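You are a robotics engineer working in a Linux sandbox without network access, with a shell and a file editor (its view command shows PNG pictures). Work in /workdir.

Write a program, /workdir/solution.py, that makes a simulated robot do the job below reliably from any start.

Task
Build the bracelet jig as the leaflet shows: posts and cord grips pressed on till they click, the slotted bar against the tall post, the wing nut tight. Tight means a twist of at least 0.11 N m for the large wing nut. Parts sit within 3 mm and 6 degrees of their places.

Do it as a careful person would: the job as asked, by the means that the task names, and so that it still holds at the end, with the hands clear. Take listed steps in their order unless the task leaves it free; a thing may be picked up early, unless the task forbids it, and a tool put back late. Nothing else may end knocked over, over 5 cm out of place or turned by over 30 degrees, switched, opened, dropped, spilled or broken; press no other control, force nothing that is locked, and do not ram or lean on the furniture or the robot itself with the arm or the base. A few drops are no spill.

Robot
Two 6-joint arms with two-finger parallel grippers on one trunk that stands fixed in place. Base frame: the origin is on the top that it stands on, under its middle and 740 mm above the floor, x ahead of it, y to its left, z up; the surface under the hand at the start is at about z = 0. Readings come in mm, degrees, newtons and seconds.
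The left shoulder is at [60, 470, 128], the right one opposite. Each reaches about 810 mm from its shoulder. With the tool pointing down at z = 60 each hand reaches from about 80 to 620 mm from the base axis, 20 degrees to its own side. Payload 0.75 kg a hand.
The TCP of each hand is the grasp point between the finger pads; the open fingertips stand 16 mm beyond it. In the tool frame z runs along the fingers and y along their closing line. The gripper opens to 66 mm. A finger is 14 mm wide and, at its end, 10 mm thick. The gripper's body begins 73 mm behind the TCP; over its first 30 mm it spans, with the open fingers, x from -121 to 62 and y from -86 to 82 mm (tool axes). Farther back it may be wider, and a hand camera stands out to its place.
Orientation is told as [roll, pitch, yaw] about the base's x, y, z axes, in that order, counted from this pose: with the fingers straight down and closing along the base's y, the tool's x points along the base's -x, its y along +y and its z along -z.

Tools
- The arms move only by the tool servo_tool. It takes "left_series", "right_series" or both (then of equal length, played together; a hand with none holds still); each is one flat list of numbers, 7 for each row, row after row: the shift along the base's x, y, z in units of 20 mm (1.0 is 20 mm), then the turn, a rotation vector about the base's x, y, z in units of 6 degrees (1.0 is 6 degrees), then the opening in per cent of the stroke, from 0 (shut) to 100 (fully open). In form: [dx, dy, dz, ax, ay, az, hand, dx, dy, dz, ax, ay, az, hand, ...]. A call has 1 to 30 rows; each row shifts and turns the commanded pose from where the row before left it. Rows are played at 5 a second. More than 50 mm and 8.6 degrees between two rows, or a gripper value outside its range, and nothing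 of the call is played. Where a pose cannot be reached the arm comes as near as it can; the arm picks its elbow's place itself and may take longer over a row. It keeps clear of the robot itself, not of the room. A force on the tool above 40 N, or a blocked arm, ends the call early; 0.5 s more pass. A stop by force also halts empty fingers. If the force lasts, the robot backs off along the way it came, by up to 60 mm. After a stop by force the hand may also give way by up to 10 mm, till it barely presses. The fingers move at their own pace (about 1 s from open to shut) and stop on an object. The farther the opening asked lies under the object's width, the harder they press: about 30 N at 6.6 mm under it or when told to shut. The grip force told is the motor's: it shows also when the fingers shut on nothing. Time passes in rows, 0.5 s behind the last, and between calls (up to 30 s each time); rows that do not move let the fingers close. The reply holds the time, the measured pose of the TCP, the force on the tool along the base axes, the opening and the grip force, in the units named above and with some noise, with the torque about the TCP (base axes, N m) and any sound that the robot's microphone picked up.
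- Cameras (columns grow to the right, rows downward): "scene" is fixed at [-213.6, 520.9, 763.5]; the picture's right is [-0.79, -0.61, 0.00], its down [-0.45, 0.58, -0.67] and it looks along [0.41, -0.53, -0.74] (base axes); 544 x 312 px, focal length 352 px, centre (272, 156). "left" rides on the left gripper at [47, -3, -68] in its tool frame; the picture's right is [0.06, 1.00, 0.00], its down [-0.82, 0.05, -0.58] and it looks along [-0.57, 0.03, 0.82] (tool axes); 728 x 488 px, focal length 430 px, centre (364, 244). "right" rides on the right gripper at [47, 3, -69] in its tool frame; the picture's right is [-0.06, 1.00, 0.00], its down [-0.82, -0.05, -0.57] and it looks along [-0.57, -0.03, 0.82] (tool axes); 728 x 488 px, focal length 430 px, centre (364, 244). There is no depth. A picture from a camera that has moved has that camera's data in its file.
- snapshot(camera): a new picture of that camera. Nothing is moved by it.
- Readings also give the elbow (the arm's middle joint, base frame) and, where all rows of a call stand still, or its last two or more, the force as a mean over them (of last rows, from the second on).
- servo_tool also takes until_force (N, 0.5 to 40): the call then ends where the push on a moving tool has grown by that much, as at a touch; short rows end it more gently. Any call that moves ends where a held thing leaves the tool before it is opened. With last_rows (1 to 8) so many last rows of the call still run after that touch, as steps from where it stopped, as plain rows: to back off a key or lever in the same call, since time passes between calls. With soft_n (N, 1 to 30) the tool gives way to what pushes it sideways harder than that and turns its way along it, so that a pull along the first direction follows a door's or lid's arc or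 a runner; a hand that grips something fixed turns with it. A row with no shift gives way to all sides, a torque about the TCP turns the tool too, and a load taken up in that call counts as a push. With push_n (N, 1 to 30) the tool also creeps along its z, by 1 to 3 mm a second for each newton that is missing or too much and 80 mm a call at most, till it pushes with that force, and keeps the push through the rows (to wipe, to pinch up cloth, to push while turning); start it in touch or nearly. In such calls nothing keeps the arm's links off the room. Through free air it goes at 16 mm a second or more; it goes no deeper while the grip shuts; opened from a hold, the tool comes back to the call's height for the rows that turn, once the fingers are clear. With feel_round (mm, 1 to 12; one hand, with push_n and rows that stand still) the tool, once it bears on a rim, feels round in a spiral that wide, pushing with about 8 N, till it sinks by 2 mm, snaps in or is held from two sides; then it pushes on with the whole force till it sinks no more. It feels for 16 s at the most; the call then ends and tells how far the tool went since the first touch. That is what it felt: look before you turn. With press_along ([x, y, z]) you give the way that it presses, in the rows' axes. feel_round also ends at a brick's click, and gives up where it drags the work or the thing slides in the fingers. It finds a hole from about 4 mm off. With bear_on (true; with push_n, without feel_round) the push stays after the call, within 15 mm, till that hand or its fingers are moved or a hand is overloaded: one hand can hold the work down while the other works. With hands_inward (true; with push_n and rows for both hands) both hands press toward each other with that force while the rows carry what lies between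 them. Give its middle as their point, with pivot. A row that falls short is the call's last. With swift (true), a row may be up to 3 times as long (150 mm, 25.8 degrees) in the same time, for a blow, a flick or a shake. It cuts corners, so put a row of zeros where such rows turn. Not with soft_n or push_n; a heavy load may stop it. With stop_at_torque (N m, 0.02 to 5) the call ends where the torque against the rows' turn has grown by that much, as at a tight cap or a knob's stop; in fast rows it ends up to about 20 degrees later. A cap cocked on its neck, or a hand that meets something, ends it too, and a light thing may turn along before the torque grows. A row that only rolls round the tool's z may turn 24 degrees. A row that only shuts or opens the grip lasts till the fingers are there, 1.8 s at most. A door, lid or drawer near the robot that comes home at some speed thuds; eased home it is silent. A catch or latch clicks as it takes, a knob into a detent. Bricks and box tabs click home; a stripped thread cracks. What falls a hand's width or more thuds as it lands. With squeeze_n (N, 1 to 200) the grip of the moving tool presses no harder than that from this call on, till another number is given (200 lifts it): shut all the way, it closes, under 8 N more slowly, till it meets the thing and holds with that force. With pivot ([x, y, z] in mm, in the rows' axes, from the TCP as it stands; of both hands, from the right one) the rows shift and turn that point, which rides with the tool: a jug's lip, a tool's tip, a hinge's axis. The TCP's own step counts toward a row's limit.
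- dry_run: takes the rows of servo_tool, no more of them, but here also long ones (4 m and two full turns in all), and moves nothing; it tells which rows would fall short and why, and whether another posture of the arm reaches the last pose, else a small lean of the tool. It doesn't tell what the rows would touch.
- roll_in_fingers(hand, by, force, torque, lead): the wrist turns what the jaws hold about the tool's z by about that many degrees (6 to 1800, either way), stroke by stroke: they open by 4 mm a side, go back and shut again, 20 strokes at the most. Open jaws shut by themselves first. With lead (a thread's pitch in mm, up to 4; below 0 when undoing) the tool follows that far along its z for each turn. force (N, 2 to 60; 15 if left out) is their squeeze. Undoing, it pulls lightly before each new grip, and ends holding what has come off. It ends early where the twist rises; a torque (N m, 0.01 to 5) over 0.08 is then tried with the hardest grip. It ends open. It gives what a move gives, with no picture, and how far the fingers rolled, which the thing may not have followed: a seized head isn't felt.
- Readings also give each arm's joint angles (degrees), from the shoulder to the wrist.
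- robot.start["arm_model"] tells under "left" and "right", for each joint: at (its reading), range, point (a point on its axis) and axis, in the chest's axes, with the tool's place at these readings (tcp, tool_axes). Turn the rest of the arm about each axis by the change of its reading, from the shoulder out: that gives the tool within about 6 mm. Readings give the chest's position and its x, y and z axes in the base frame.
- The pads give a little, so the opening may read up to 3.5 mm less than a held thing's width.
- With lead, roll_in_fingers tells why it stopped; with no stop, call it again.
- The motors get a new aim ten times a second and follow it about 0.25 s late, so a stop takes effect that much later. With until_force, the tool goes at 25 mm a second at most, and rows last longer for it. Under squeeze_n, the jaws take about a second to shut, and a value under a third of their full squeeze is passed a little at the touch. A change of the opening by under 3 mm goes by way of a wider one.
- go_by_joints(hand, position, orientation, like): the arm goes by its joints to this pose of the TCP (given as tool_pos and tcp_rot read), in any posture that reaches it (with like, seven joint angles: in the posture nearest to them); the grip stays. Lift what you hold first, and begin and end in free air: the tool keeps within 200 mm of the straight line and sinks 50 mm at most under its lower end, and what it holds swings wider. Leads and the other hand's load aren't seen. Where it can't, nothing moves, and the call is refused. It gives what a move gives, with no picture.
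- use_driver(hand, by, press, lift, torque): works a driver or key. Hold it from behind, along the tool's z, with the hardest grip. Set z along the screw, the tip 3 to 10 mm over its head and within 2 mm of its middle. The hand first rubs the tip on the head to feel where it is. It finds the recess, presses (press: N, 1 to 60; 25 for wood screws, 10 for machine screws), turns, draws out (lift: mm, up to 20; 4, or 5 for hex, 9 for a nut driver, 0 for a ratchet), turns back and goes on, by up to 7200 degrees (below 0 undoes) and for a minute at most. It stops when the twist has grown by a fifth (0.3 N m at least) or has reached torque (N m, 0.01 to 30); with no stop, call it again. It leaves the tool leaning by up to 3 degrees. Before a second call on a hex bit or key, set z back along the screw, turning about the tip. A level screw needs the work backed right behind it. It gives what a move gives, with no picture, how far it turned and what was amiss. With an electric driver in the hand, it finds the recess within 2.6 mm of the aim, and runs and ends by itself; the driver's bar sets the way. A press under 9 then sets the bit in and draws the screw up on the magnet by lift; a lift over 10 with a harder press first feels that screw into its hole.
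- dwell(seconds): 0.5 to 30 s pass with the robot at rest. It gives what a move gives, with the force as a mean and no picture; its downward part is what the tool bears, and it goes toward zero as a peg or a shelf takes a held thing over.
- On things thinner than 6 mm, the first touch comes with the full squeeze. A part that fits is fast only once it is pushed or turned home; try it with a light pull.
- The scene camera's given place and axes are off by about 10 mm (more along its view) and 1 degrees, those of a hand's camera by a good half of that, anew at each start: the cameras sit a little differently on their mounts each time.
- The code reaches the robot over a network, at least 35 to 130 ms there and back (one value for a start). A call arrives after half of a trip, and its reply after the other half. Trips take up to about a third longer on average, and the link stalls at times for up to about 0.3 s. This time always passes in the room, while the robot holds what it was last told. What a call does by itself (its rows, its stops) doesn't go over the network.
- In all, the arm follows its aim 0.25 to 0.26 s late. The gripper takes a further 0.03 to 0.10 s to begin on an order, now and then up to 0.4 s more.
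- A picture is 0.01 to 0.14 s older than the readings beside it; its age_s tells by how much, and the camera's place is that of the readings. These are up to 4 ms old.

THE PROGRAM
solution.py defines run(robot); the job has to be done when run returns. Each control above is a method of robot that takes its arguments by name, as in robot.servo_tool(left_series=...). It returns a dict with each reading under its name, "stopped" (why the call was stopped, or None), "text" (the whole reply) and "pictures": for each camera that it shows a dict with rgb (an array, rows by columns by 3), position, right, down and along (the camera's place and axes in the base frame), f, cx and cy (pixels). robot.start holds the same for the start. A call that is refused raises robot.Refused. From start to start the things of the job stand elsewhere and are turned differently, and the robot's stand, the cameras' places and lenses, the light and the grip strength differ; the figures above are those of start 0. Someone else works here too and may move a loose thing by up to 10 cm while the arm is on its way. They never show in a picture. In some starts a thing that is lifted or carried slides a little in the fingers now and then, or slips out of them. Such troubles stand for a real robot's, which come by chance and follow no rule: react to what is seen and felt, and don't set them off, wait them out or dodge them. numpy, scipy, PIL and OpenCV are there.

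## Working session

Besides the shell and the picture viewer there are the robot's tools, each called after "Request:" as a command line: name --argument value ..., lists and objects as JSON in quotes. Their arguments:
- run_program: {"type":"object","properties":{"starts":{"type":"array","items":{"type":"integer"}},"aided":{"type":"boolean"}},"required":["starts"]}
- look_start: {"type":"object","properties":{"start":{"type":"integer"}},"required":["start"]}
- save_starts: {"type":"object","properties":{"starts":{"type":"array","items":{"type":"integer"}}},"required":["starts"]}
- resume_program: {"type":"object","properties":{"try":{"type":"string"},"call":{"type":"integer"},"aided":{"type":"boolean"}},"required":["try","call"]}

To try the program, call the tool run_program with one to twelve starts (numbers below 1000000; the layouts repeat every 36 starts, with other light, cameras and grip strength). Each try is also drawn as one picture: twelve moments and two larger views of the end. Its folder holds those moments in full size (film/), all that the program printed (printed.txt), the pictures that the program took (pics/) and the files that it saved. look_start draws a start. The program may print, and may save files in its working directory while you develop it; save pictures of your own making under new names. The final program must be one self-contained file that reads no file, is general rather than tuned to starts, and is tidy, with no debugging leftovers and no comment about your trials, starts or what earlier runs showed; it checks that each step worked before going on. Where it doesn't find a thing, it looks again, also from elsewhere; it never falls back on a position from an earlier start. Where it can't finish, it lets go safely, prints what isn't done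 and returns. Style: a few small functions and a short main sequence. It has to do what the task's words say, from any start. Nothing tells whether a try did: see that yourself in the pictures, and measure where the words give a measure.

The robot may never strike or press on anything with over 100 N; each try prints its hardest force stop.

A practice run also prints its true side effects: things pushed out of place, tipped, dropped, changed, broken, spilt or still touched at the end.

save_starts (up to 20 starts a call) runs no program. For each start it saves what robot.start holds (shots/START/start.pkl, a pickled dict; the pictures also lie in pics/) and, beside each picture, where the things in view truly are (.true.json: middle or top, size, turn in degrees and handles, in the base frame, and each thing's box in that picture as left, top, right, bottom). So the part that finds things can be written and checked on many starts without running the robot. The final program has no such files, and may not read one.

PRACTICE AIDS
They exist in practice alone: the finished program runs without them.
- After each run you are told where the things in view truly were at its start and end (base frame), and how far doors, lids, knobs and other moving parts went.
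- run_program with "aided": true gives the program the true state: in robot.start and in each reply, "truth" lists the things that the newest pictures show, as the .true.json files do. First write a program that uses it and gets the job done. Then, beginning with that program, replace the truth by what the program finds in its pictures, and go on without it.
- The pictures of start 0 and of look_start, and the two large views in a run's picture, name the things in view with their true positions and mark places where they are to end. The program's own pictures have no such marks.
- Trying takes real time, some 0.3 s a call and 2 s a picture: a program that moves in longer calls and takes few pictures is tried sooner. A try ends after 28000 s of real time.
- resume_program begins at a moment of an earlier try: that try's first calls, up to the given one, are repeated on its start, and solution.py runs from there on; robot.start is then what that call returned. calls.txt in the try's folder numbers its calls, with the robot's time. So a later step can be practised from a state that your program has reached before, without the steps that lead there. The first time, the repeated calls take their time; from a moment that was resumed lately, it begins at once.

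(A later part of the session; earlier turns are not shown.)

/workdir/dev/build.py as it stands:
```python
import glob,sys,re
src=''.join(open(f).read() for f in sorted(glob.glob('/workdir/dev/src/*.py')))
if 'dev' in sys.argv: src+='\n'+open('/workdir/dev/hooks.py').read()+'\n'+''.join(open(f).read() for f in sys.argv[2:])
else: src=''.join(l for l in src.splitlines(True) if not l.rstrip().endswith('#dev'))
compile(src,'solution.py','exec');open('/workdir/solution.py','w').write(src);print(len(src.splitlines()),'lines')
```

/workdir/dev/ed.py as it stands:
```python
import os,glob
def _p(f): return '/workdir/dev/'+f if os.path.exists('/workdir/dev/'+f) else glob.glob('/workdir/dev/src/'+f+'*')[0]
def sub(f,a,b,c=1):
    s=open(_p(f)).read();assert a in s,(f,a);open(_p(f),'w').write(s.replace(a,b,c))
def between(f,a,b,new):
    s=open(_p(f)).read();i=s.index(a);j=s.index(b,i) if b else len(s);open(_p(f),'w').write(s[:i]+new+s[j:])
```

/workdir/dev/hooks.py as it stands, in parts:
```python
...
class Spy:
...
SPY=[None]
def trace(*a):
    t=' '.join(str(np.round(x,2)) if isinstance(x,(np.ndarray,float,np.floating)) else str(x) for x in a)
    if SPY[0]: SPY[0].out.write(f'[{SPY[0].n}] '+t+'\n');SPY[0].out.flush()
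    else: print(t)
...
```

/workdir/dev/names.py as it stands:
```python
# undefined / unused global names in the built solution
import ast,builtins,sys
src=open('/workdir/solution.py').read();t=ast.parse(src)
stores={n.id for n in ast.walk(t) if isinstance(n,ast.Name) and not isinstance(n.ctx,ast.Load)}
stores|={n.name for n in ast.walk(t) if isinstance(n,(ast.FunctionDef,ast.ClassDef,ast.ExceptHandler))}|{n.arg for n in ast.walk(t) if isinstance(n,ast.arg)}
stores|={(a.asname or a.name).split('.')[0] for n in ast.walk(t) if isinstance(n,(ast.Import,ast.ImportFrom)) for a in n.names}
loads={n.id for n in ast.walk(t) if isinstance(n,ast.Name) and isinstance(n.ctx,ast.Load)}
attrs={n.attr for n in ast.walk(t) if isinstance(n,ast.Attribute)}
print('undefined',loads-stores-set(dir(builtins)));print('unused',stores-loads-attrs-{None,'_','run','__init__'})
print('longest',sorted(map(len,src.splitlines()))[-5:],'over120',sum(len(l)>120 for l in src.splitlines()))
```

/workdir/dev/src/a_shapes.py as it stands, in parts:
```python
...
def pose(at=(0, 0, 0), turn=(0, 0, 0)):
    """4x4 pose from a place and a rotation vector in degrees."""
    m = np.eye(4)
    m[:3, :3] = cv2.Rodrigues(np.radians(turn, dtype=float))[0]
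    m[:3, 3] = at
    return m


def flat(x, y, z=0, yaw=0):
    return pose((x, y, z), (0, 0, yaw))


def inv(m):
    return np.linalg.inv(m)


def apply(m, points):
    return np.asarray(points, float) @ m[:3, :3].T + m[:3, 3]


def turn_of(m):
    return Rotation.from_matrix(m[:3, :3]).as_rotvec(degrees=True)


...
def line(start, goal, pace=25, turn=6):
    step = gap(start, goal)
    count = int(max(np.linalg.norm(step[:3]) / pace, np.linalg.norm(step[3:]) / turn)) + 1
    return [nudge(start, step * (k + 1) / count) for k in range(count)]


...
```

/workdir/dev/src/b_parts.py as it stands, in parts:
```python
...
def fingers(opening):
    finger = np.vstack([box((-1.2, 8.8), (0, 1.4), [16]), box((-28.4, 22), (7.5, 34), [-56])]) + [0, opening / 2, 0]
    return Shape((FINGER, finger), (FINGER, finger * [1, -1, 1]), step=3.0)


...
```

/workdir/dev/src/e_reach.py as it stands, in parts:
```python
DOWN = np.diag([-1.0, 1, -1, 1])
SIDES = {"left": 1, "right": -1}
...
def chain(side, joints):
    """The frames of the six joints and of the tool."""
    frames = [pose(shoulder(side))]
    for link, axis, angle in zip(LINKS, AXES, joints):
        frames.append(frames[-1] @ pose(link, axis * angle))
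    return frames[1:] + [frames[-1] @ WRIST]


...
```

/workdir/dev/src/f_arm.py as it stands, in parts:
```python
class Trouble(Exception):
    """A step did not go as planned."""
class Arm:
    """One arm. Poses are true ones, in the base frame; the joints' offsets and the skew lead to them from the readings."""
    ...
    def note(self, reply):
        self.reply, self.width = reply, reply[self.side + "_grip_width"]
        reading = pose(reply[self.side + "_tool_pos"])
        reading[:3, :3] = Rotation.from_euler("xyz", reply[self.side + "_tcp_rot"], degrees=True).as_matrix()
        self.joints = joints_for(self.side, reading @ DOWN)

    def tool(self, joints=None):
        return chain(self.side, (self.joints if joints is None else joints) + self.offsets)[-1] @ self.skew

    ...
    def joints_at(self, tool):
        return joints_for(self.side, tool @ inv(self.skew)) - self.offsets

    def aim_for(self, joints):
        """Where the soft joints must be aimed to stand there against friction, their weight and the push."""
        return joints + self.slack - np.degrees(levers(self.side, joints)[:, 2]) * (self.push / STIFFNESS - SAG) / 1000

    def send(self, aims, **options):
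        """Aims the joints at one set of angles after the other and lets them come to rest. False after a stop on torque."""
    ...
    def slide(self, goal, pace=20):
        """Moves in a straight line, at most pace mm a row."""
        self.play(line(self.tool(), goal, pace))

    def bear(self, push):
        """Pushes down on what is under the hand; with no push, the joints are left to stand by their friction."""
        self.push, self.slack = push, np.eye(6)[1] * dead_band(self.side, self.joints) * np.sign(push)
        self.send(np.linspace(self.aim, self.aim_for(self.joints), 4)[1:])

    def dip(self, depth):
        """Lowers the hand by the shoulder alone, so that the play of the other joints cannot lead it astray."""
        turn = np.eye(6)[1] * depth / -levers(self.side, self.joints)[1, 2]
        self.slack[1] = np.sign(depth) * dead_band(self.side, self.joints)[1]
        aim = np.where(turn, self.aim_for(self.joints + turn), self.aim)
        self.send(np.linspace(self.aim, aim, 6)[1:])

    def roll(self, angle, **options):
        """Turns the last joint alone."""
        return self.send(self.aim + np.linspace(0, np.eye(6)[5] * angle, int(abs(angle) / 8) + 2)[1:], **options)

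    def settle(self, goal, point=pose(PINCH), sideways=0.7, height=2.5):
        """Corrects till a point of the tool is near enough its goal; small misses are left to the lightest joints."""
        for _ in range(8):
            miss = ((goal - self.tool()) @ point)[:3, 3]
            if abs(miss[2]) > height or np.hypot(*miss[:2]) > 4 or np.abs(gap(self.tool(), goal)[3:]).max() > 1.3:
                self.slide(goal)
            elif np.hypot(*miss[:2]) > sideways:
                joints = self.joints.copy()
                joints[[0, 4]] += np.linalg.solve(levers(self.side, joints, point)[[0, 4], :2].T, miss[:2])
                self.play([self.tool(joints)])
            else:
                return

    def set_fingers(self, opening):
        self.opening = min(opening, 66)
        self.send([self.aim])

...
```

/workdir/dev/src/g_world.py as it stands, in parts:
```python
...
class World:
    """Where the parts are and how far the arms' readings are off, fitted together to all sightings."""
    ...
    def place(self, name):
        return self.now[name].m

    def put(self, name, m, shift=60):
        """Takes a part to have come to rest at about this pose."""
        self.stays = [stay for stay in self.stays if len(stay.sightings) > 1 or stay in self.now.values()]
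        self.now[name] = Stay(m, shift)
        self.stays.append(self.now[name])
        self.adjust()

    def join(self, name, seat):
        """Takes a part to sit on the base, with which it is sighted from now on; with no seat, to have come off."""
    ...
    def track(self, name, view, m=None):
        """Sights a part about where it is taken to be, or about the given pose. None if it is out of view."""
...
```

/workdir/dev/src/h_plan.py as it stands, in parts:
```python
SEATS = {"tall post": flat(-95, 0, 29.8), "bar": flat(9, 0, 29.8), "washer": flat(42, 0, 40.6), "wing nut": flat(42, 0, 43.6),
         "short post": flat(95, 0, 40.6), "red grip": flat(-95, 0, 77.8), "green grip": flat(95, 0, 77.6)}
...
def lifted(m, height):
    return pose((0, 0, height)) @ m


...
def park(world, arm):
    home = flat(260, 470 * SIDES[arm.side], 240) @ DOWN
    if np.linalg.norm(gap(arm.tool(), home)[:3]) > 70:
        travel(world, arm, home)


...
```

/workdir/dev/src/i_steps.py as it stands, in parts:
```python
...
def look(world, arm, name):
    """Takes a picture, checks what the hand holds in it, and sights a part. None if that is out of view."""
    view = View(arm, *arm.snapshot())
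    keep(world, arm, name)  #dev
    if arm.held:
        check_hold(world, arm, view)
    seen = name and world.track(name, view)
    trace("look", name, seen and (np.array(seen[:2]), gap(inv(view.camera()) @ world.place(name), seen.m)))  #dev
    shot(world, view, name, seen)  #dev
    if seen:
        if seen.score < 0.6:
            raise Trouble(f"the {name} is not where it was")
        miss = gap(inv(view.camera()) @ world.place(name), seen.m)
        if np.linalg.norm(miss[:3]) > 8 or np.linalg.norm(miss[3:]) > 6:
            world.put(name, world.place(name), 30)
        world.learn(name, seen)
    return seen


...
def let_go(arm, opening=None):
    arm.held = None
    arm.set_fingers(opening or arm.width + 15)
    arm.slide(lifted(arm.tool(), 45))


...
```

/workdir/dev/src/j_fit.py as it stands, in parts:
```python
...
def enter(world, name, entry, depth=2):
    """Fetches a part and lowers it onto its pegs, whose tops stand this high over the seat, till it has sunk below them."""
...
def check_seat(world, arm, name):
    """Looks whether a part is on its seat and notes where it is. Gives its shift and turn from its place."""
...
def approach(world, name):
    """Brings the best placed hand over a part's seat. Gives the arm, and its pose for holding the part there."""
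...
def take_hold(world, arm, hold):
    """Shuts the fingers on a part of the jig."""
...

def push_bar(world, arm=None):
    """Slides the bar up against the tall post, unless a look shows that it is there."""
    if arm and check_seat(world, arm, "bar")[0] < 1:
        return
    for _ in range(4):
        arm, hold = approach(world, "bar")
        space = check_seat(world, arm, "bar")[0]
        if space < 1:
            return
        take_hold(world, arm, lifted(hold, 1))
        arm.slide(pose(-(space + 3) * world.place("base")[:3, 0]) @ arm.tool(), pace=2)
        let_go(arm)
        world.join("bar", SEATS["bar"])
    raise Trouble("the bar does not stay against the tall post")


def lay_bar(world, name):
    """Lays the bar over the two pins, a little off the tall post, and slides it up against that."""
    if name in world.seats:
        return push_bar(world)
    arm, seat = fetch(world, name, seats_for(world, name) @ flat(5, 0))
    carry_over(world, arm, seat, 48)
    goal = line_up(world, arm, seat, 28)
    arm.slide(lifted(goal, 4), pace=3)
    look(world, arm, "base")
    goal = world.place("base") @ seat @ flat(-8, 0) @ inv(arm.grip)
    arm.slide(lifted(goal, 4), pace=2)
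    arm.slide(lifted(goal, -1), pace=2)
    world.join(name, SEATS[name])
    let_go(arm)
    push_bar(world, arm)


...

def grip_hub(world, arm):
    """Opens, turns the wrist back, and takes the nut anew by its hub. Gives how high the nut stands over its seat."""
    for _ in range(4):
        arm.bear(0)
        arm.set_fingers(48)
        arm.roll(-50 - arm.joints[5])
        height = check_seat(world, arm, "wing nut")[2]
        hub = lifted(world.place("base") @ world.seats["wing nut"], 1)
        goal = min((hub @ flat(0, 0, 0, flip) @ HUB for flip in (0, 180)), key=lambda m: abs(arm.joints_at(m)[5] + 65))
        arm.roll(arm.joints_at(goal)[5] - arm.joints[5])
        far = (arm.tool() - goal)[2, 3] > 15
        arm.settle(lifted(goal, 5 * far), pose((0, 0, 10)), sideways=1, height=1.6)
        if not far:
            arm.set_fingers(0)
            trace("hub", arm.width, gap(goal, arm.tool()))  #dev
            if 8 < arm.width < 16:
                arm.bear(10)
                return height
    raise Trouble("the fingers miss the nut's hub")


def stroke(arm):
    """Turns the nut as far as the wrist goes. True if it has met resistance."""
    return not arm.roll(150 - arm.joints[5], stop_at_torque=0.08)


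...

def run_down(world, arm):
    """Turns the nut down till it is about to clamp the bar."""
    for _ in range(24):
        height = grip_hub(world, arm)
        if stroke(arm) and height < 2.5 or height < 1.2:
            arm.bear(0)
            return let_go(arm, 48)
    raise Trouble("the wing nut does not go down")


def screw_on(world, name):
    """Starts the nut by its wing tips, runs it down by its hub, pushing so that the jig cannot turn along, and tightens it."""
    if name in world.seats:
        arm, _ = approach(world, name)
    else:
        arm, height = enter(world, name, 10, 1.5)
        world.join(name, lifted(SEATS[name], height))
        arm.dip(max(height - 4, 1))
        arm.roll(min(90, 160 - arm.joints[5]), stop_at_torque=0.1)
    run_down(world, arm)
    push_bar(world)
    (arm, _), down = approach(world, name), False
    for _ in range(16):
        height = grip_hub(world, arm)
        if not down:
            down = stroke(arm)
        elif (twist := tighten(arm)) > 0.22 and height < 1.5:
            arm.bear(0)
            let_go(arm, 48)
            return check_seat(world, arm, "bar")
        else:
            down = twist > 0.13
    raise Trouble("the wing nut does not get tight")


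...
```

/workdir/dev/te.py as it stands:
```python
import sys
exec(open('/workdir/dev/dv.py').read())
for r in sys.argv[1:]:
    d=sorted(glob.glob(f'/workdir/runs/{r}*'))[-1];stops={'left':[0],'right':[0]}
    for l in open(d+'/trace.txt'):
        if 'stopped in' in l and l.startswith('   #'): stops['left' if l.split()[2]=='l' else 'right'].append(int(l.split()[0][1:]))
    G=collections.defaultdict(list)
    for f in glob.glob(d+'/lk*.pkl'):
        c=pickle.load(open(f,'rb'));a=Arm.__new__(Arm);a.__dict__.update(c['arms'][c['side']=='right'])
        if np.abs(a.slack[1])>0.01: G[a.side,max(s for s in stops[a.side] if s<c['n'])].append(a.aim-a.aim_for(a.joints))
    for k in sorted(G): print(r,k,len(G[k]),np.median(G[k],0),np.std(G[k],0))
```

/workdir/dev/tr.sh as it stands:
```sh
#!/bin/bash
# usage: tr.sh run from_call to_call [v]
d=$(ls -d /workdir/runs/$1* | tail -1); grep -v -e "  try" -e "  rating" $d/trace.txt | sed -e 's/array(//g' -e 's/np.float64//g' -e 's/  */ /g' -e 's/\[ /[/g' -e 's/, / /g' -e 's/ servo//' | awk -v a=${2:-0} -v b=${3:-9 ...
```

```bash
cd /workdir/dev; grep -h -o "stopped in.*" ../runs/04[345]*/trace.txt | sed -e 's/[0-9.]\+/N/g' | sort | uniq -c | sort -rn | head; python3 te.py 044_start10 044_start3 044_start6 045_start7 045_start29; W=220 ./tr.sh 045_start29 285 330 v | head -90
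```

```text
      8 stopped in row N (left hand): the torque grew by the amount asked; the commanded pose is now the measured one
      6 stopped in row N (right hand): the torque grew by the amount asked; the commanded pose is now the measured one
      4 stopped in row N (right hand): the held thing left the tool; the commanded pose is now the measured one
      2 stopped in row N (left hand): the force on the tool passed its limit at N N (the readings are from after the stop); the commanded pose is now the measured one
044_start10 ('left', 0) 7 [-0.   -0.37 -0.12  0.06  0.03 -0.06] [0.11 0.23 0.69 0.15 0.57 0.16]
044_start10 ('left', 276) 11 [-0.02  0.06  0.26  0.19 -0.41  0.38] [0.11 0.37 0.41 0.09 0.33 0.25]
044_start10 ('right', 0) 14 [-0.07 -0.27  0.08 -0.05 -0.25 -0.05] [0.17 0.2  0.29 0.1  0.23 0.27]
044_start10 ('right', 246) 5 [-0.   -0.52  0.1  -0.25 -0.11 -0.12] [0.24 0.36 0.89 0.07 0.73 0.25]
044_start3 ('left', 0) 17 [ 0.02 -0.21 -0.03  0.04 -0.15  0.26] [0.12 0.22 0.4  0.13 0.32 0.19]
044_start3 ('left', 315) 11 [-0.05 -0.17  0.09  0.   -0.17  1.07] [0.17 0.38 0.38 0.24 0.27 0.24]
044_start3 ('right', 0) 19 [-0.04 -0.25 -0.19 -0.03  0.06 -0.25] [0.18 0.24 0.28 0.17 0.33 0.37]
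044_start6 ('left', 0) 12 [ 0.05 -0.1  -0.11  0.18 -0.13 -0.13] [0.2  0.18 0.31 0.18 0.31 0.2 ]
044_start6 ('right', 0) 18 [ 0.04 -0.7   0.34  0.01 -0.13 -0.39] [0.13 0.31 0.28 0.07 0.26 0.17]
044_start6 ('right', 361) 11 [-0.   -0.52  0.2  -0.04 -0.39  0.56] [0.12 0.26 0.23 0.12 0.24 0.21]
045_start7 ('left', 0) 20 [-0.07  0.   -0.11  0.12 -0.26 -0.16] [0.21 0.3  0.37 0.22 0.33 0.35]
045_start7 ('right', 0) 6 [ 0.15 -0.47  0.4  -0.07 -0.39  0.29] [0.14 0.15 0.19 0.08 0.17 0.15]
045_start7 ('right', 264) 11 [-0.08 -0.1   0.24  0.05 -0.25  0.51] [0.18 0.32 0.2  0.13 0.2  0.27]
045_start29 ('left', 0) 8 [ 0.   -0.35  0.2  -0.02 -0.45  0.01] [0.1  0.31 0.54 0.19 0.6  0.24]
045_start29 ('right', 0) 28 [-0.02 -0.3  -0.02 -0.07 -0.02  0.02] [0.19 0.22 0.27 0.17 0.31 0.31]
045_start29 ('right', 293) 18 [ 0.03 -0.62  0.73  0.46 -0.14 -0.15] [0.3  0.54 0.5  0.79 0.88 0.58]
 #285 r n5 d[-2.5 -0.7 -11.2] -> [216.1 -56.0 17.4] [-1.0 31.2 38.7] F[-2.2 -6.5 7.4] Tz0.07 w48.9 
 #286 r n5 d[-1.4 0.3 -3.6] -> [216.1 -55.9 17.4] [-1.1 31.2 38.6] F[0.5 -2.8 12.9] Tz0.06 w48.9 
 #287 r n5 d[-2.2 -0.4 -4.1] -> [216.1 -55.8 17.4] [-1.2 31.5 38.7] F[-0.2 -9.1 16.6] Tz-0.15 w49.0 
 #288 r n5 d[-2.2 -3.4 -3.5] -> [216.1 -55.8 17.4] [-1.1 31.5 38.7] F[7.4 6.2 22.5] Tz0.14 w49.0 
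 #289 r n5 d[-0. -0.9 -1.4] -> [216.1 -55.8 17.4] [-1.1 31.4 38.7] F[7.7 8.7 23.0] Tz0.25 w49.0 
 #290 r n5 d[0.1 -0.2 -0.5] -> [216.0 -55.9 17.4] [-1.0 31.2 38.7] F[8.4 11.0 24.4] Tz0.32 w49.0 
 #291 r n5 d[0.3 0.2 0.2] -> [216.0 -55.9 17.4] [-1.0 31.2 38.7] F[4.4 3.0 23.7] Tz0.26 w49.0 
 #292 r n5 d[0. -0. 0.] -> [213.7 -54.9 17.2] [-1.2 31.5 38.3] F[1.2 -2.1 21.6] Tz-0.16 w31.4 
[292] grip 31.4 [1.88 0.97 -3.79 -0.33 0.01 0.33]
 #293 r n6 d[1.8 4.3 40.1] -> [207.3 -58.0 26.6] [-3.0 33.5 38.3] F[-1.0 -4.2 0.0] Tz-0.02 w0.0 stopped in row 4 (right hand): the held thing left the tool; the commanded pose is now the measured one
[293] TROUBLE the right arm was stopped: stopped in row 4 (right hand): the held thing left the tool; the commanded pose is now the measured one
 #294 l n5 d[0. 0. 0.] -> [246.1 469.8 239.7] [-0.8 1.8 2.0] F[1.0 -1.0 0.3] Tz-0.01 w64.0 
 #295 r n7 d[0. 0. 0.] -> [207.4 -57.8 26.6] [-3.0 33.5 38.3] F[-0.5 -2.7 0.4] Tz-0.01 w0.0 
 #296 r n5 d[0. 0. 0.] -> [207.4 -57.5 26.3] [-2.9 33.4 38.4] F[1.4 1.8 1.6] Tz0.04 w47.9 
 #297 r n7 d[0.1 0.7 51.3] -> [207.0 -58.8 67.8] [-3.2 33.9 38.3] F[2.8 8.1 -3.7] Tz-0.01 w47.9 
 #298 r n5 d[0. -0. 0.] -> [207.2 -58.7 67.9] [-3.2 33.8 38.3] F[-2.6 -5.2 -1.0] Tz-0.01 w65.7 
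[298] travel right [260. -470. 240.] 18
 #299 r n30 d[51.6 -412.3 160.9] -> [259.5 -463.3 242.3] [-0.1 -0.6 -0.1] F[5.4 0.9 4.4] Tz-0.02 w65.7 
 #300 r n2 d[0. 0. 0.] -> [259.4 -463.3 242.2] [-0.1 -0.6 -0.1] F[5.6 1.0 4.9] Tz-0.02 w65.7 
[300] travel left [200. 65. 240.] 18
 #301 l n29 d[-50.8 -396.5 2. ] -> [196.4 73.8 237.5] [3.3 21.4 2.3] F[-5.5 9.2 -4.9] Tz0.02 w64.0 
[302] travel left [200. 340. 240.] 18
 #303 l n19 d[-6.4 275.3 3.3] -> [191.6 347.5 245.6] [1.6 22.7 1.8] F[5.0 -5.2 2.0] Tz0.09 w64.0 
[304] travel left [115. 300. 240.] 18
 #305 l n22 d[-78.4 -36.9 -6.1] -> [112.7 311.7 240.0] [1.1 12.7 -47.8] F[2.3 -4.9 4.0] Tz0.02 w64.0 
[306] travel left [145. 205. 240.] 18
 #307 l n30 d[29.3 -86.9 -0.6] -> [140.3 228.1 236.7] [0.5 6.2 162.7] F[-0.7 4.4 -1.7] Tz0.0 w64.0 
 #308 l n9 d[2.2 -12.5 1. ] -> [142.6 216.1 237.3] [-1.0 8.1 141.7] F[-2.0 6.0 -1.9] Tz0.05 w64.0 
[309] travel left [145. 35. 240.] 18
 #310 l n14 d[2. -167.6 3.8] -> [145.8 46.1 238.0] [-0.9 8.5 142.3] F[-1.3 9.7 -4.9] Tz-0.06 w64.0 
[311] travel left [260. 470. 240.] 18
 #312 l n30 d[157.1 241.8 19.9] -> [302.9 285.0 260.0] [2.6 2.2 -104.2] F[6.1 -5.9 4.2] Tz0.02 w64.0 
 #313 l n30 d[-55.1 183.4 -23.5] -> [247.9 470.0 239.1] [-0.6 2.0 1.4] F[5.5 -0.4 1.5] Tz-0.02 w64.0 
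 #314 l n2 d[0. 0. 0.] -> [247.7 470.0 239.0] [-0.6 2.0 1.4] F[5.6 0.3 3.1] Tz-0.01 w64.0 
[314] travel right [200. -65. 240.] 18
 #315 r n29 d[-58.8 402.8 -4.7] -> [201.5 -64.9 236.4] [-1.8 19.8 -0.6] F[-5.5 -12.0 -6.0] Tz-0.06 w65.7 
[316] travel right [200. -340. 240.] 18
 #317 r n19 d[-5.5 -275.2 0.3] -> [196.5 -336.1 239.7] [0.0 20.1 -0.1] F[5.3 4.1 2.8] Tz-0.05 w65.7 
[318] travel right [115. -300. 240.] 18
 #319 r n22 d[-79.6 35.6 -0.5] -> [116.5 -302.6 239.2] [-1.1 10.7 49.3] F[1.8 4.9 2.9] Tz-0.01 w65.7 
[320] travel right [145. -205. 240.] 18
 #321 r n30 d[25.9 89.4 1.2] -> [142.4 -217.8 237.8] [-0.8 6.6 -161.2] F[-0.9 -6.4 -3.9] Tz-0.06 w65.7 
 #322 r n9 d[1.5 12.8 1.3] -> [143.4 -204.3 238.5] [1.2 9.2 -140.5] F[-1.2 -5.4 -4.0] Tz-0.05 w65.7 
[323] travel right [145. -35. 240.] 18
 #324 r n13 d[-5.2 170.7 3.6] -> [139.4 -32.3 239.7] [0.5 10.4 -139.5] F[-1.6 -10.1 -5.3] Tz0.02 w65.7 
[325] found wing nut [239.65 -46.94 6.99 -98.03 101. ] 0.88
[325] CHECKPOINT [-0.5 0.7 -0.8 0.3 -2.2 1.4 -0. -0. -0.1 0.2 -0.5 0.1] [-0.9 0.1 -0.1 0.5 -0.1 -1.1 -0.1 -0. 0. -0.1 -0.6 -0.1]
[325] workplace 7.6 12.25 410
[325] fetch wing nut inf
[325] via 16.69
[325] shift wing nut 28 [204.18 33.36 7. ] 60.0 101.0
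[325] option wing nut left 28 33 80.0 179.0
[325] travel right [260. -470. 240.] 18
 #326 r n30 d[170.2 -242.1 20. ] -> [310.0 -270.2 260.8] [-5.1 1.8 105.9] F[6.5 6.4 4.2] Tz0.04 w65.7 
 #327 r n30 d[-50.3 -193.3 -24.9] -> [258.4 -465.1 239.4] [-0.6 -1.0 -0.4] F[5.4 0.2 2.2] Tz-0.03 w65.7 
 #328 r n2 d[0. 0. 0.] -> [258.3 -465.2 239.3] [-0.6 -1.0 -0.4] F[5.2 0.7 2.8] Tz0.05 w65.7 
[328] travel left [229.54 -45.51 85.09] 18
 #329 l n30 d[-1.6 -492.3 -139.5] -> [242.8 -18.0 95.1] [2.5 0.5 -6.0] F[-4.7 12.1 -0.5] Tz0.02 w48.8 
 #330 l n6 d[-17.8 -15.4 -11.5] -> [225.5 -35.5 84.0] [2.5 0.3 -6.2] F[-4.3 14.1 -2.4] Tz-0.02 w48.8 
```

```bash
cd /workdir/runs/045_start29; ls | grep -v -e '^lk' -e '^o[0-9]' -e '^ck'; head -c 900 calls.txt; echo; sed -n 290,296p calls.txt | cut -c1-300
```

```text
calls.txt
film
film.png
pics
printed.txt
solution.py
trace.txt
1 1.6 s servo_tool
2 3.2 s servo_tool
3 7.0 s servo_tool
4 10.6 s servo_tool
5 10.7 s snapshot
6 15.1 s servo_tool
7 15.2 s snapshot
8 20.2 s servo_tool
9 20.3 s snapshot
10 27.0 s servo_tool
11 29.4 s servo_tool
12 29.5 s snapshot
13 32.9 s servo_tool
14 33.0 s snapshot
15 41.1 s servo_tool
16 47.7 s servo_tool
17 48.6 s servo_tool
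18 55.3 s servo_tool
19 55.4 s snapshot
20 59.8 s servo_tool
21 59.9 s snapshot
22 64.9 s servo_tool
23 65.0 s snapshot
24 71.7 s servo_tool
25 74.0 s servo_tool
26 74.1 s snapshot
27 77.5 s servo_tool
28 77.6 s snapshot
29 104.7 s servo_tool
30 105.9 s servo_tool
31 106.0 s snapshot
32 108.2 s servo_tool
33 108.3 s snapshot
34 110.3 s servo_tool
35 111.9 s servo_tool
36 113.5 s servo_tool
37 115.1 s servo_tool
38 117.0 s servo_tool
39 118.8 s servo_tool
40 118.9 s snapshot
41 122.2 s servo_tool
42 122.2 s snapshot
43 124.5 s servo_tool
44 126.9 s servo_tool

290 751.1 s servo_tool
291 752.7 s servo_tool
292 754.7 s servo_tool
293 756.0 s servo_tool
294 757.6 s servo_tool
295 759.6 s servo_tool
296 761.8 s servo_tool
```

```bash
cd /workdir/dev; cp -r src old/src_1330; cat > x_exp.py <<'EOF'

def series(arm,tag):
    out=[]
    for x,y,z,yaw in (250,-100,170,0),(200,-150,200,30),(280,-60,160,-20),(220,-40,190,10),(260,-130,170,0):
        g=flat(x,y,z,yaw)@DOWN
        j=arm.joints;aims=[]
        for t in line(arm.tool(),g): aims.append(arm.aim_for(arm.joints_at(t)))
        arm.slack=np.zeros(6);arm.send(aims)
        out.append(np.r_[arm.tool()[:3,3]-g[:3,3],turn_of(arm.tool()@inv(g))])
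    trace(tag,np.mean(out[1:],0))
def run(robot):
    robot = SPY[0] = Spy(robot)
    world = World([Arm(robot, side) for side in SIDES])
    arm=world.arms[1]
    park(world,world.arms[0])
    def sag(): 
        a,b=chain(arm.side,arm.aim_for(arm.joints))[-1],chain(arm.side,arm.joints)[-1];return np.r_[(a-b)[:3,3],turn_of(a@inv(b))]
    trace('sag',sag())
    series(arm,'first');series(arm,'again')
    for k,g in enumerate([flat(250,-100,170)@DOWN,flat(215,-56,170,38)@pose(turn=(0,31,0))@DOWN,flat(215,-56,170,38)@pose(turn=(0,-31,0))@DOWN,flat(250,-100,170)@DOWN,flat(250,-100,170)@DOWN]):
        arm.slide(g);arm.bear(0)
        before=chain(arm.side,arm.aim)[-1]
        try:
            r=arm.robot.servo_tool(right_series=[0,0,0,0,0,1,100]*6,stop_at_torque=0.02) if k!=4 else arm.robot.servo_tool(right_series=[0,0,-.2,0,0,0,100]*16,until_force=0.5)
            arm.note(r);trace('stop',r['stopped'])
            if not r['stopped']: continue
        except Trouble as t: trace(t)
        arm.slack=np.zeros(6);arm.aim=arm.aim_for(arm.joints);trace('sag',sag())
        series(arm,f'after{k}')
EOF
python3 build.py dev x_exp.py
```

```text
1599 lines
```

Request:
run_program --starts '[0]'

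```text
start 0: the program crashed; ended at 72 s after 25 calls; force stops 0; side effects: none; picture: runs/046_start0/film.png
truly, at the start (base frame, mm): ruled jig base middle [292.0, 184.0, 27.0], turned 65.0 degrees; slotted jig bar middle [107.0, 56.0, 12.0], turned -73.0 degrees; nylon washer middle [312.0, -18.0, 18.0], turned -117.0 degrees; tall jig post middle [159.0, -118.0, 29.0], turned 26.0 degrees; large wing nut middle [239.0, -233.0, 8.0], turned 41.0 degrees; short jig post middle [52.0, 239.0, 23.0], turned 9.0 degrees; cord grip middle [85.0, 295.0, 12.0], turned 104.0 degrees; cord grip middle [147.0, -258.0, 12.0], turned 167.0 degrees; hardware rest middle [299.0, -42.0, 8.0], turned -117.0 degrees; jig leaflet middle [485.0, -4.0, 133.0], turned -89.0 degrees; masking tape roll middle [570.0, 450.0, 12.0], turned -90.0 degrees; sealed paste pot middle [550.0, 550.0, 42.0], turned -90.0 degrees
truly, at the end (base frame, mm): ruled jig base middle [292.0, 184.0, 27.0], turned 65.0 degrees; slotted jig bar middle [107.0, 56.0, 12.0], turned -73.0 degrees; nylon washer middle [312.0, -18.0, 18.0], turned -117.0 degrees; tall jig post middle [159.0, -118.0, 29.0], turned 26.0 degrees; large wing nut middle [239.0, -233.0, 8.0], turned 41.0 degrees; short jig post middle [52.0, 239.0, 23.0], turned 9.0 degrees; cord grip middle [85.0, 295.0, 12.0], turned 104.0 degrees; cord grip middle [147.0, -258.0, 12.0], turned 167.0 degrees; hardware rest middle [299.0, -42.0, 8.0], turned -117.0 degrees; jig leaflet middle [485.0, -4.0, 133.0], turned -89.0 degrees; sealed paste pot middle [550.0, 550.0, 42.0], turned -90.0 degrees; masking tape roll middle [570.0, 450.0, 12.0], turned -90.0 degrees
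Traceback (most recent call last):
  File "solution.py", line 1591, in run
    arm.slide(g);arm.bear(0)
    ~~~~~~~~~^^^
  File "solution.py", line 577, in slide
    self.play(line(self.tool(), goal, pace))
    ~~~~~~~~~^^^^^^^^^^^^^^^^^^^^^^^^^^^^^^^
  File "solution.py", line 573, in play
    self.send(aims)
    ~~~~~~~~~^^^^^^
  File "solution.py", line 560, in send
    raise Trouble(f"the {self.side} arm was stopped: {why}")
<run_path>.Trouble: the right arm was stopped: out of reach
```

```bash
cd /workdir/dev; W=220 ./tr.sh 046 0 30 v
```

```text
[0] travel left [260. 470. 240.] 18
 #1 l n18 d[-75.9 219.3 10.8] -> [261.6 470.0 239.8] [-0.1 -0.1 0.0] F[5.6 0.1 2.3] Tz0.02 w66.0 
[1] sag [-0.14 -0.17 8.08 0.99 -0.49 0. ]
 #2 r n9 d[-36.8 -73.2 -56.7] -> [250.5 -98.1 166.9] [-0.7 0.4 0.3] F[5.4 10.8 1.6] Tz0.0 w65.9 
 #3 r n9 d[-50.2 -50.2 28.8] -> [202.8 -146.9 197.7] [-0.2 0.2 29.7] F[4.3 9.5 1.4] Tz0.0 w65.9 
 #4 r n13 d[80.2 90.2 -37.8] -> [277.4 -60.5 163.1] [0.6 0.0 -19.5] F[-5.9 -10.2 -4.1] Tz0.01 w65.9 
 #5 r n9 d[-60.4 19.6 29.9] -> [219.7 -40.1 183.2] [-0.5 0.4 9.6] F[-0.3 -1.2 -4.7] Tz-0.03 w65.9 
 #6 r n8 d[40.5 -89.5 -21.3] -> [259.1 -128.9 166.3] [-0.5 0.2 0.1] F[5.2 10.7 1.6] Tz-0.03 w65.9 
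[6] first [-0.25 0.9 -2.42 -0.19 0.09 -0.02]
 #7 r n6 d[-10.1 30. 0.4] -> [250.7 -101.5 171.6] [0.3 -0.3 -0.1] F[-3.5 -9.4 -3.2] Tz0.06 w65.9 
 #8 r n10 d[-50.2 -50.2 28.8] -> [202.4 -147.2 197.4] [-0.1 0.0 29.6] F[4.8 9.6 1.0] Tz0.0 w65.9 
 #9 r n13 d[80.2 90.2 -37.8] -> [278.2 -60.7 162.9] [0.6 -0.1 -19.7] F[-6.0 -11.3 -3.2] Tz0.01 w65.9 
 #10 r n9 d[-60.4 19.6 29.9] -> [219.3 -40.0 182.7] [-0.6 0.4 9.8] F[-0.5 -1.2 -5.8] Tz-0.02 w65.9 
 #11 r n8 d[40.5 -89.5 -21.3] -> [259.8 -128.7 167.8] [-0.5 0.4 0.0] F[6.5 10.6 1.8] Tz0.03 w65.9 
[11] again [-0.08 0.85 -2.3 -0.18 0.09 -0.07]
 #12 r n6 d[-9.5 29.8 -0.3] -> [248.4 -102.5 172.5] [0.3 -0.2 0.3] F[-4.5 -9.0 -2.7] Tz0.0 w65.9 
 #13 r n7 d[-2.2 -2.3 3.1] -> [248.3 -102.7 172.7] [0.3 -0.2 0.3] F[-1.4 -1.1 -1.5] Tz-0.01 w65.9 
 #14 r n6 d[0 0 0] {'stop_at_torque': 0.02} -> [247.0 -103.0 173.0] [0.7 0.3 36.1] F[-2.6 -4.5 -3.1] Tz0.01 w65.9 
[14] stop None
 #15 r n14 d[-34.7 46. -7.9] -> [215.8 -57.5 167.0] [19.3 26.0 77.5] F[-8.0 -15.3 -2.6] Tz-0.06 w65.9 
 #16 r n10 d[0.5 -3.2 2.4] -> [214.0 -59.4 168.5] [31.7 11.3 112.0] F[-7.9 -15.2 -3.8] Tz-0.11 w65.9 
 #17 r n6 d[0 0 0] {'stop_at_torque': 0.02} -> [213.7 -61.3 167.8] [31.2 10.4 124.4] F[-5.1 -12.8 -3.4] Tz-0.08 w65.9 right hand out of reach approached as far as the arm can: row 3 (row 3: joint 5 at its end (1 is at th
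[17] stop None
 #18 r n26 d[3.2 1. 10.3] -> [217.2 -60.0 171.0] [-23.1 -15.9 85.3] F[1.9 7.4 -1.4] Tz0.09 w65.9 
 #19 r n10 d[0.4 0. -4.2] -> [216.7 -62.1 173.1] [-29.5 10.4 124.3] F[-0.4 -4.5 -0.9] Tz0.07 w65.9 
 #20 r n6 d[0 0 0] {'stop_at_torque': 0.02} -> [217.6 -59.9 167.1] [-28.5 10.5 160.8] F[3.9 11.1 0.6] Tz-0.04 w65.9 
[20] stop None
 #21 r n30 d[23.9 -29.2 -8. ] -> [239.0 -91.2 164.7] [-15.7 -2.1 113.8] F[-3.3 -8.8 -3.8] Tz0.1 w65.9 
 #22 r n10 d[5.6 -11. 5.5] -> [244.7 -101.7 164.6] [-8.9 -7.5 78.9] F[-0.2 -0.4 -3.2] Tz-0.03 w65.9 
 #23 r n16 d[-2. -2. -5.4] -> [244.1 -101.8 160.9] [-17.2 -1.6 157.8] F[4.4 9.0 -0.3] Tz-0.01 w65.9 
 #24 r n6 d[0 0 0] {'stop_at_torque': 0.02} -> [243.2 -104.7 165.4] [-17.9 -2.1 -166.2] F[-6.2 -7.7 -3.9] Tz-0.07 w65.9 
[24] stop None
 #25 r n30 d[-0.8 2.2 -2.4] -> [242.3 -104.3 164.5] [-17.1 1.1 -133.6] F[-5.4 -6.9 -2.1] Tz-0.11 w65.9 right hand out of reach approached as far as the arm can: row 5 (row 5: joint 6 at its end (1 is at the shoulder); sh
```

```bash
cd /workdir/dev; python3 - <<'EOF'
from ed import *
between('x_exp.py',"        before=chain","        series(arm,f'after",'''        for d in (0,25,0),(0,-25,0),(0,0,-25),(0,0,25),(25,0,0),(-25,0,0):
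            try: arm.send([arm.aim_for(arm.joints_at(t)) for t in line(arm.tool(),pose(d)@arm.tool(),5)],until_force=0.5)
            except Trouble as t: trace(d,t);break
        trace('sag',sag(),arm.reply['right_contact_force'])
''')
EOF
python3 build.py dev x_exp.py
```

```text
1596 lines
```

Request:
run_program --starts '[0]' --aided true

```text
start 0: the program ran to its end; ended at 118 s after 51 calls; force stops 0; side effects: none; picture: runs/047_start0/film.png
truly, at the start (base frame, mm): ruled jig base middle [292.0, 184.0, 27.0], turned 65.0 degrees; slotted jig bar middle [107.0, 56.0, 12.0], turned -73.0 degrees; nylon washer middle [312.0, -18.0, 18.0], turned -117.0 degrees; tall jig post middle [159.0, -118.0, 29.0], turned 26.0 degrees; large wing nut middle [239.0, -233.0, 8.0], turned 41.0 degrees; short jig post middle [52.0, 239.0, 23.0], turned 9.0 degrees; cord grip middle [85.0, 295.0, 12.0], turned 104.0 degrees; cord grip middle [147.0, -258.0, 12.0], turned 167.0 degrees; hardware rest middle [299.0, -42.0, 8.0], turned -117.0 degrees; jig leaflet middle [485.0, -4.0, 133.0], turned -89.0 degrees; masking tape roll middle [570.0, 450.0, 12.0], turned -90.0 degrees; sealed paste pot middle [550.0, 550.0, 42.0], turned -90.0 degrees
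truly, at the end (base frame, mm): ruled jig base middle [292.0, 184.0, 27.0], turned 65.0 degrees; slotted jig bar middle [107.0, 56.0, 12.0], turned -73.0 degrees; nylon washer middle [312.0, -18.0, 18.0], turned -117.0 degrees; tall jig post middle [159.0, -118.0, 29.0], turned 26.0 degrees; large wing nut middle [239.0, -233.0, 8.0], turned 41.0 degrees; short jig post middle [52.0, 239.0, 23.0], turned 9.0 degrees; cord grip middle [85.0, 295.0, 12.0], turned 104.0 degrees; cord grip middle [147.0, -258.0, 12.0], turned 167.0 degrees; hardware rest middle [299.0, -42.0, 8.0], turned -117.0 degrees; jig leaflet middle [485.0, -4.0, 133.0], turned -89.0 degrees; sealed paste pot middle [550.0, 550.0, 42.0], turned -90.0 degrees; masking tape roll middle [570.0, 450.0, 12.0], turned -90.0 degrees
```

```bash
cd /workdir/dev; W=170 ./tr.sh 047 0 300 | grep -v '^ #'
```

```text
[0] travel left [260. 470. 240.] 18
[1] sag [-0.14 -0.17 8.08 0.99 -0.49 0. ]
[6] first [-0.28 0.55 -2.43 -0.18 0.15 -0.02]
[11] again [0.15 0.95 -2.8 -0.39 0.2 -0.07]
[14] (0 25 0) the right arm was stopped: stopped in row 2 (right hand): the force on the tool changed by as much as was asked; the commanded pose now lies on the row's li
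[14] sag [0.7 1.46 6.49 0.93 -0.46 -0. ] [0.9 0.7 0.3]
[19] after0 [-0.45 1.53 -2.05 -0.16 0.09 -0.02]
[22] (0 25 0) the right arm was stopped: stopped in row 2 (right hand): the force on the tool changed by as much as was asked; the commanded pose now lies on the row's li
[22] sag [-0.91 -0.74 6.41 0.49 0.02 0.14] [0.2 0.5 0.3]
[27] after1 [0.55 2.13 -4.42 -0.36 0. 0.2 ]
[30] (0 25 0) the right arm was stopped: stopped in row 2 (right hand): the force on the tool changed by as much as was asked; the commanded pose now lies on the row's li
[30] sag [1.16 3.24 9.37 1.43 -0.59 0.23] [1.7 5.8 0.7]
[35] after2 [-0.75 -1.28 -3.9 -0.47 0.08 0.38]
[38] (0 25 0) the right arm was stopped: stopped in row 2 (right hand): the force on the tool changed by as much as was asked; the commanded pose now lies on the row's li
[38] sag [0.72 1.49 6.5 0.93 -0.46 -0. ] [0.9 1.3 1.1]
[43] after3 [0.3 1.25 -4.65 -0.57 0.33 0.38]
[46] (0 25 0) the right arm was stopped: stopped in row 2 (right hand): the force on the tool changed by as much as was asked; the commanded pose now lies on the row's li
[46] sag [0.71 1.47 6.57 0.93 -0.47 -0. ] [3.1 6.3 2.7]
[51] after4 [-0.68 -0.97 -4.1 -0.44 0.37 0.35]
```

```bash
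cd /workdir/dev; python3 - <<'EOF'
from ed import *
between('j_',"def push_bar","def lay_bar",'''def push_bar(world, arm):
    """Unless a look shows the bar against the tall post, pushes its far end with the shut fingers."""
    for allowed in 1.2, 1.7, 2.2, 2.5:
        space = check_seat(world, arm, "bar")[0]
        if space < allowed:
            return
        arm, hold = approach(world, "short post")
        look(world, arm, "base")
        arm.set_fingers(0)
        tips = apply(hold, fingers(0).point)
        tips = tips[tips[:, 2] < tips[:, 2].min() + 12]
        touch = world.place("base") @ pose((104, 0, 30) - tips.min(0) * [1, 0, 1])
        for x, z in (space + 12, 30), (space + 12, 0):
            arm.settle(touch @ pose((x, 0, z)) @ hold, sideways=2, height=2)
        arm.slide(touch @ pose((-3, 0, 0)) @ hold, pace=2)
        arm.slide(touch @ pose((5, 0, 0)) @ hold)
        world.join("bar", SEATS["bar"])
        arm.slide(lifted(arm.tool(), 70))
        arm.set_fingers(58)
    raise Trouble("the bar does not stay against the tall post")


''')
sub('j_',"        return push_bar(world)\n","        return push_bar(world, approach(world, name)[0])\n")
sub('j_','''        arm.bear(0)
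        arm.set_fingers(48)
        arm.roll(-50''','''        free_nut(arm)
        arm.roll(-50''')
sub('j_','def grip_hub','''def free_nut(arm):
    """Opens the fingers, wide only once their tips are off the washer."""
    if arm.opening == 0:
        arm.bear(0)
        arm.set_fingers(arm.width + 6)
        arm.dip(-3)
    arm.set_fingers(48)


def grip_hub''')
between('j_',"def run_down","def screw_on",'''def run_down(world, arm):
    """Turns the nut down till it is about to clamp the bar."""
    for _ in range(24):
        height = grip_hub(world, arm)
        stroke(arm)
        if height < 2.6:
            free_nut(arm)
            return let_go(arm, 48)
    raise Trouble("the wing nut does not go down")


''')
sub('j_',"    push_bar(world)\n    (arm","    push_bar(world, arm)\n    (arm")
sub('j_','''            arm.bear(0)
            let_go(arm, 48)
            return check''','''            free_nut(arm)
            let_go(arm, 48)
            return check''')
sub('j_',"enter(world, name, 10, 1.5)","enter(world, name, 10, 2.2)")
sub('i_','''    seen = name and world.track(name, view)
''','''    seen = name and world.track(name, view)
    if seen and seen.score < 0.7:
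        world.put(name, world.place(name), 30)
        seen = max(seen, world.track(name, view), key=lambda seen: seen.score)
''')
sub('f_','''        for _ in range(8):
            miss = ((goal - self.tool()) @ point)[:3, 3]
            if abs''','''        drops = []
        for _ in range(8):
            miss = ((goal - self.tool()) @ point)[:3, 3]
            drops.append(-miss[2])
            if len(drops) > 2 and min(drops[-3:]) > max(height, drops[-3] - 0.5):
                return self.bear(0)
            if abs''')
EOF
cat > x_log.py <<'EOF'

_send=Arm.send;LOG=[]
def send(self,aims,**k):
    n=len(LOG)
    try: return _send(self,aims,**k)
    finally:
        r=self.reply;LOG.append(dict(n=SPY[0].n,side=self.side,aim=self.aim.copy(),joints=self.joints.copy(),F=r[self.side+'_contact_force'],T=r[self.side+'_torque'],stop=r['stopped'],slack=self.slack.copy(),push=self.push));pickle.dump(LOG,open('log.pkl','wb'))
Arm.send=send
EOF
cat > x_few.py <<'EOF'

_attempt0=attempt
def attempt(task,world,times): return _attempt0(task,world,min(times,4))
EOF
cat > x_gap.py <<'EOF'

_push_bar,_N=push_bar,[0]
def push_bar(world,arm):
    _N[0]+=1
    if _N[0]<3:
        arm, hold = approach(world, "bar");look(world,arm,'base');take_hold(world,arm,hold)
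        arm.slide(lifted(arm.tool(), 2), pace=2);arm.slide(pose(5 * world.place("base")[:3, 0]) @ arm.tool(), pace=2);arm.dip(2);let_go(arm)
    _push_bar(world,arm)
EOF
python3 build.py dev x_log.py x_few.py x_gap.py; python3 names.py | tail -3
```

```text
1611 lines
undefined set()
unused {'__getattr__', 'time', 'json', 'restore', 'save', 'os'}
longest [161, 175, 262, 282, 325] over120 38
```

Request:
run_program --starts '[11]' --aided true

```text
start 11: the program ran to its end; ended at 452 s after 136 calls; force stops 0; side effects: none; picture: runs/048_start11/film.png
truly, at the start (base frame, mm): ruled jig base middle [125.0, -110.0, 27.0], turned -93.0 degrees; slotted jig bar middle [216.0, -32.0, 12.0], turned 79.0 degrees; nylon washer middle [300.0, -183.0, 18.0], turned -109.0 degrees; tall jig post middle [197.0, -206.0, 29.0], turned -18.0 degrees; short jig post middle [223.0, 139.0, 23.0], turned 142.0 degrees; cord grip middle [223.0, -427.0, 12.0], turned -151.0 degrees; jig leaflet middle [497.0, -91.0, 133.0], turned -98.0 degrees; hardware rest middle [291.0, -209.0, 8.0], turned -109.0 degrees
truly, at the end (base frame, mm): ruled jig base middle [123.0, -110.0, 27.0], turned -92.0 degrees; slotted jig bar middle [216.0, -32.0, 12.0], turned 79.0 degrees; tall jig post middle [184.0, 8.0, 16.0], turned 169.0 degrees; large wing nut middle [247.0, -322.0, 8.0], turned -159.0 degrees; short jig post middle [223.0, 139.0, 23.0], turned 142.0 degrees; cord grip middle [225.0, 256.0, 12.0], turned 27.0 degrees; cord grip middle [223.0, -427.0, 12.0], turned -151.0 degrees; hardware rest middle [291.0, -209.0, 8.0], turned -109.0 degrees; sealed paste pot middle [550.0, 450.0, 42.0], turned -90.0 degrees; masking tape roll middle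 [570.0, 350.0, 12.0], turned -90.0 degrees
the right arm was stopped: stopped in row 20 (right hand): the held thing left the tool; the commanded pose is now the measured one
no way to bring the tall post to its seat
no way to bring the tall post to its seat
no way to bring the tall post to its seat
Not done: tall post, bar, washer, wing nut, short post, red grip, green grip
```

```bash
cd /workdir/dev; W=230 ./tr.sh 048 30 140 | grep -v travel | head -70
```

```text
[31] look tall post ([0.94 1. ]) [0.8  0.79 0.93 0.45 0.09 0.03]))
[31] truth talljigpos:[197,-206,29]y-18t0z[0,58]
[34] look tall post ([0.92 1. ]) [0.6  0.3  0.1  0.14 0.04 -0.03]))
[34] truth talljigpos:[197,-206,29]y-18t0z[0,58]
[36] grip 17.2 [-0.32 0.13 -0.12 -0.02 -0.05 -0.05]
[38] held tall post [0.38 0.9 0.91] [0.24 0.4 -11.12 0.23 -0.21 -0.19]
[38] look None None
[38] truth talljigpos:[196,-207,41]y-18t0z[12,70]
 #39 r n25 d[-69.8 184.2 50.7] -> [133.0 -26.5 128.5] [2.0 5.5 0.8] F[2.6 13.2 0.8] Tz0.02 w0.0 stopped in row 20 (right hand): the held thing left the tool; the commanded pose is now the measured one
[39] TROUBLE the right arm was stopped: stopped in row 20 (right hand): the held thing left the tool; the commanded pose is now the measured one
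[71] found tall post [153.29 -2.21 9.16 9.72 89.99] 0.96
[71] CHECKPOINT [-0.6 0.8 -1.1 0.3 -0.7 1.8 -0.2 -0. -0.1 0.1 -0.3 0.1] [1. 0.2 0.1 -5.2 1. -0.7 0.2 0. -0.1 -0.2 -0.5 -0. ]
[71] workplace 16.0 21.04 211
[71] fetch tall post inf
[71] via inf
[71] TROUBLE no way to bring the tall post to its seat
[101] CHECKPOINT [-0.6 0.8 -1. 0.3 -0.7 1.8 -0.2 -0. -0.1 0.1 -0.3 0.1] [1. 0.2 0.1 -5.2 1. -0.7 0.2 -0. -0.2 -0.2 -0.5 -0. ]
[101] workplace 16.0 21.03 211
[101] fetch tall post inf
[101] via inf
[101] TROUBLE no way to bring the tall post to its seat
[131] CHECKPOINT [-0.6 0.8 -1. 0.3 -0.7 1.8 -0.2 -0. -0.1 0.2 -0.3 0.1] [1. 0.2 0.1 -5.3 1. -0.7 0.2 -0. -0.2 -0.2 -0.5 -0. ]
[131] workplace 16.0 21.02 210
[131] fetch tall post inf
[131] via inf
[131] TROUBLE no way to bring the tall post to its seat
```

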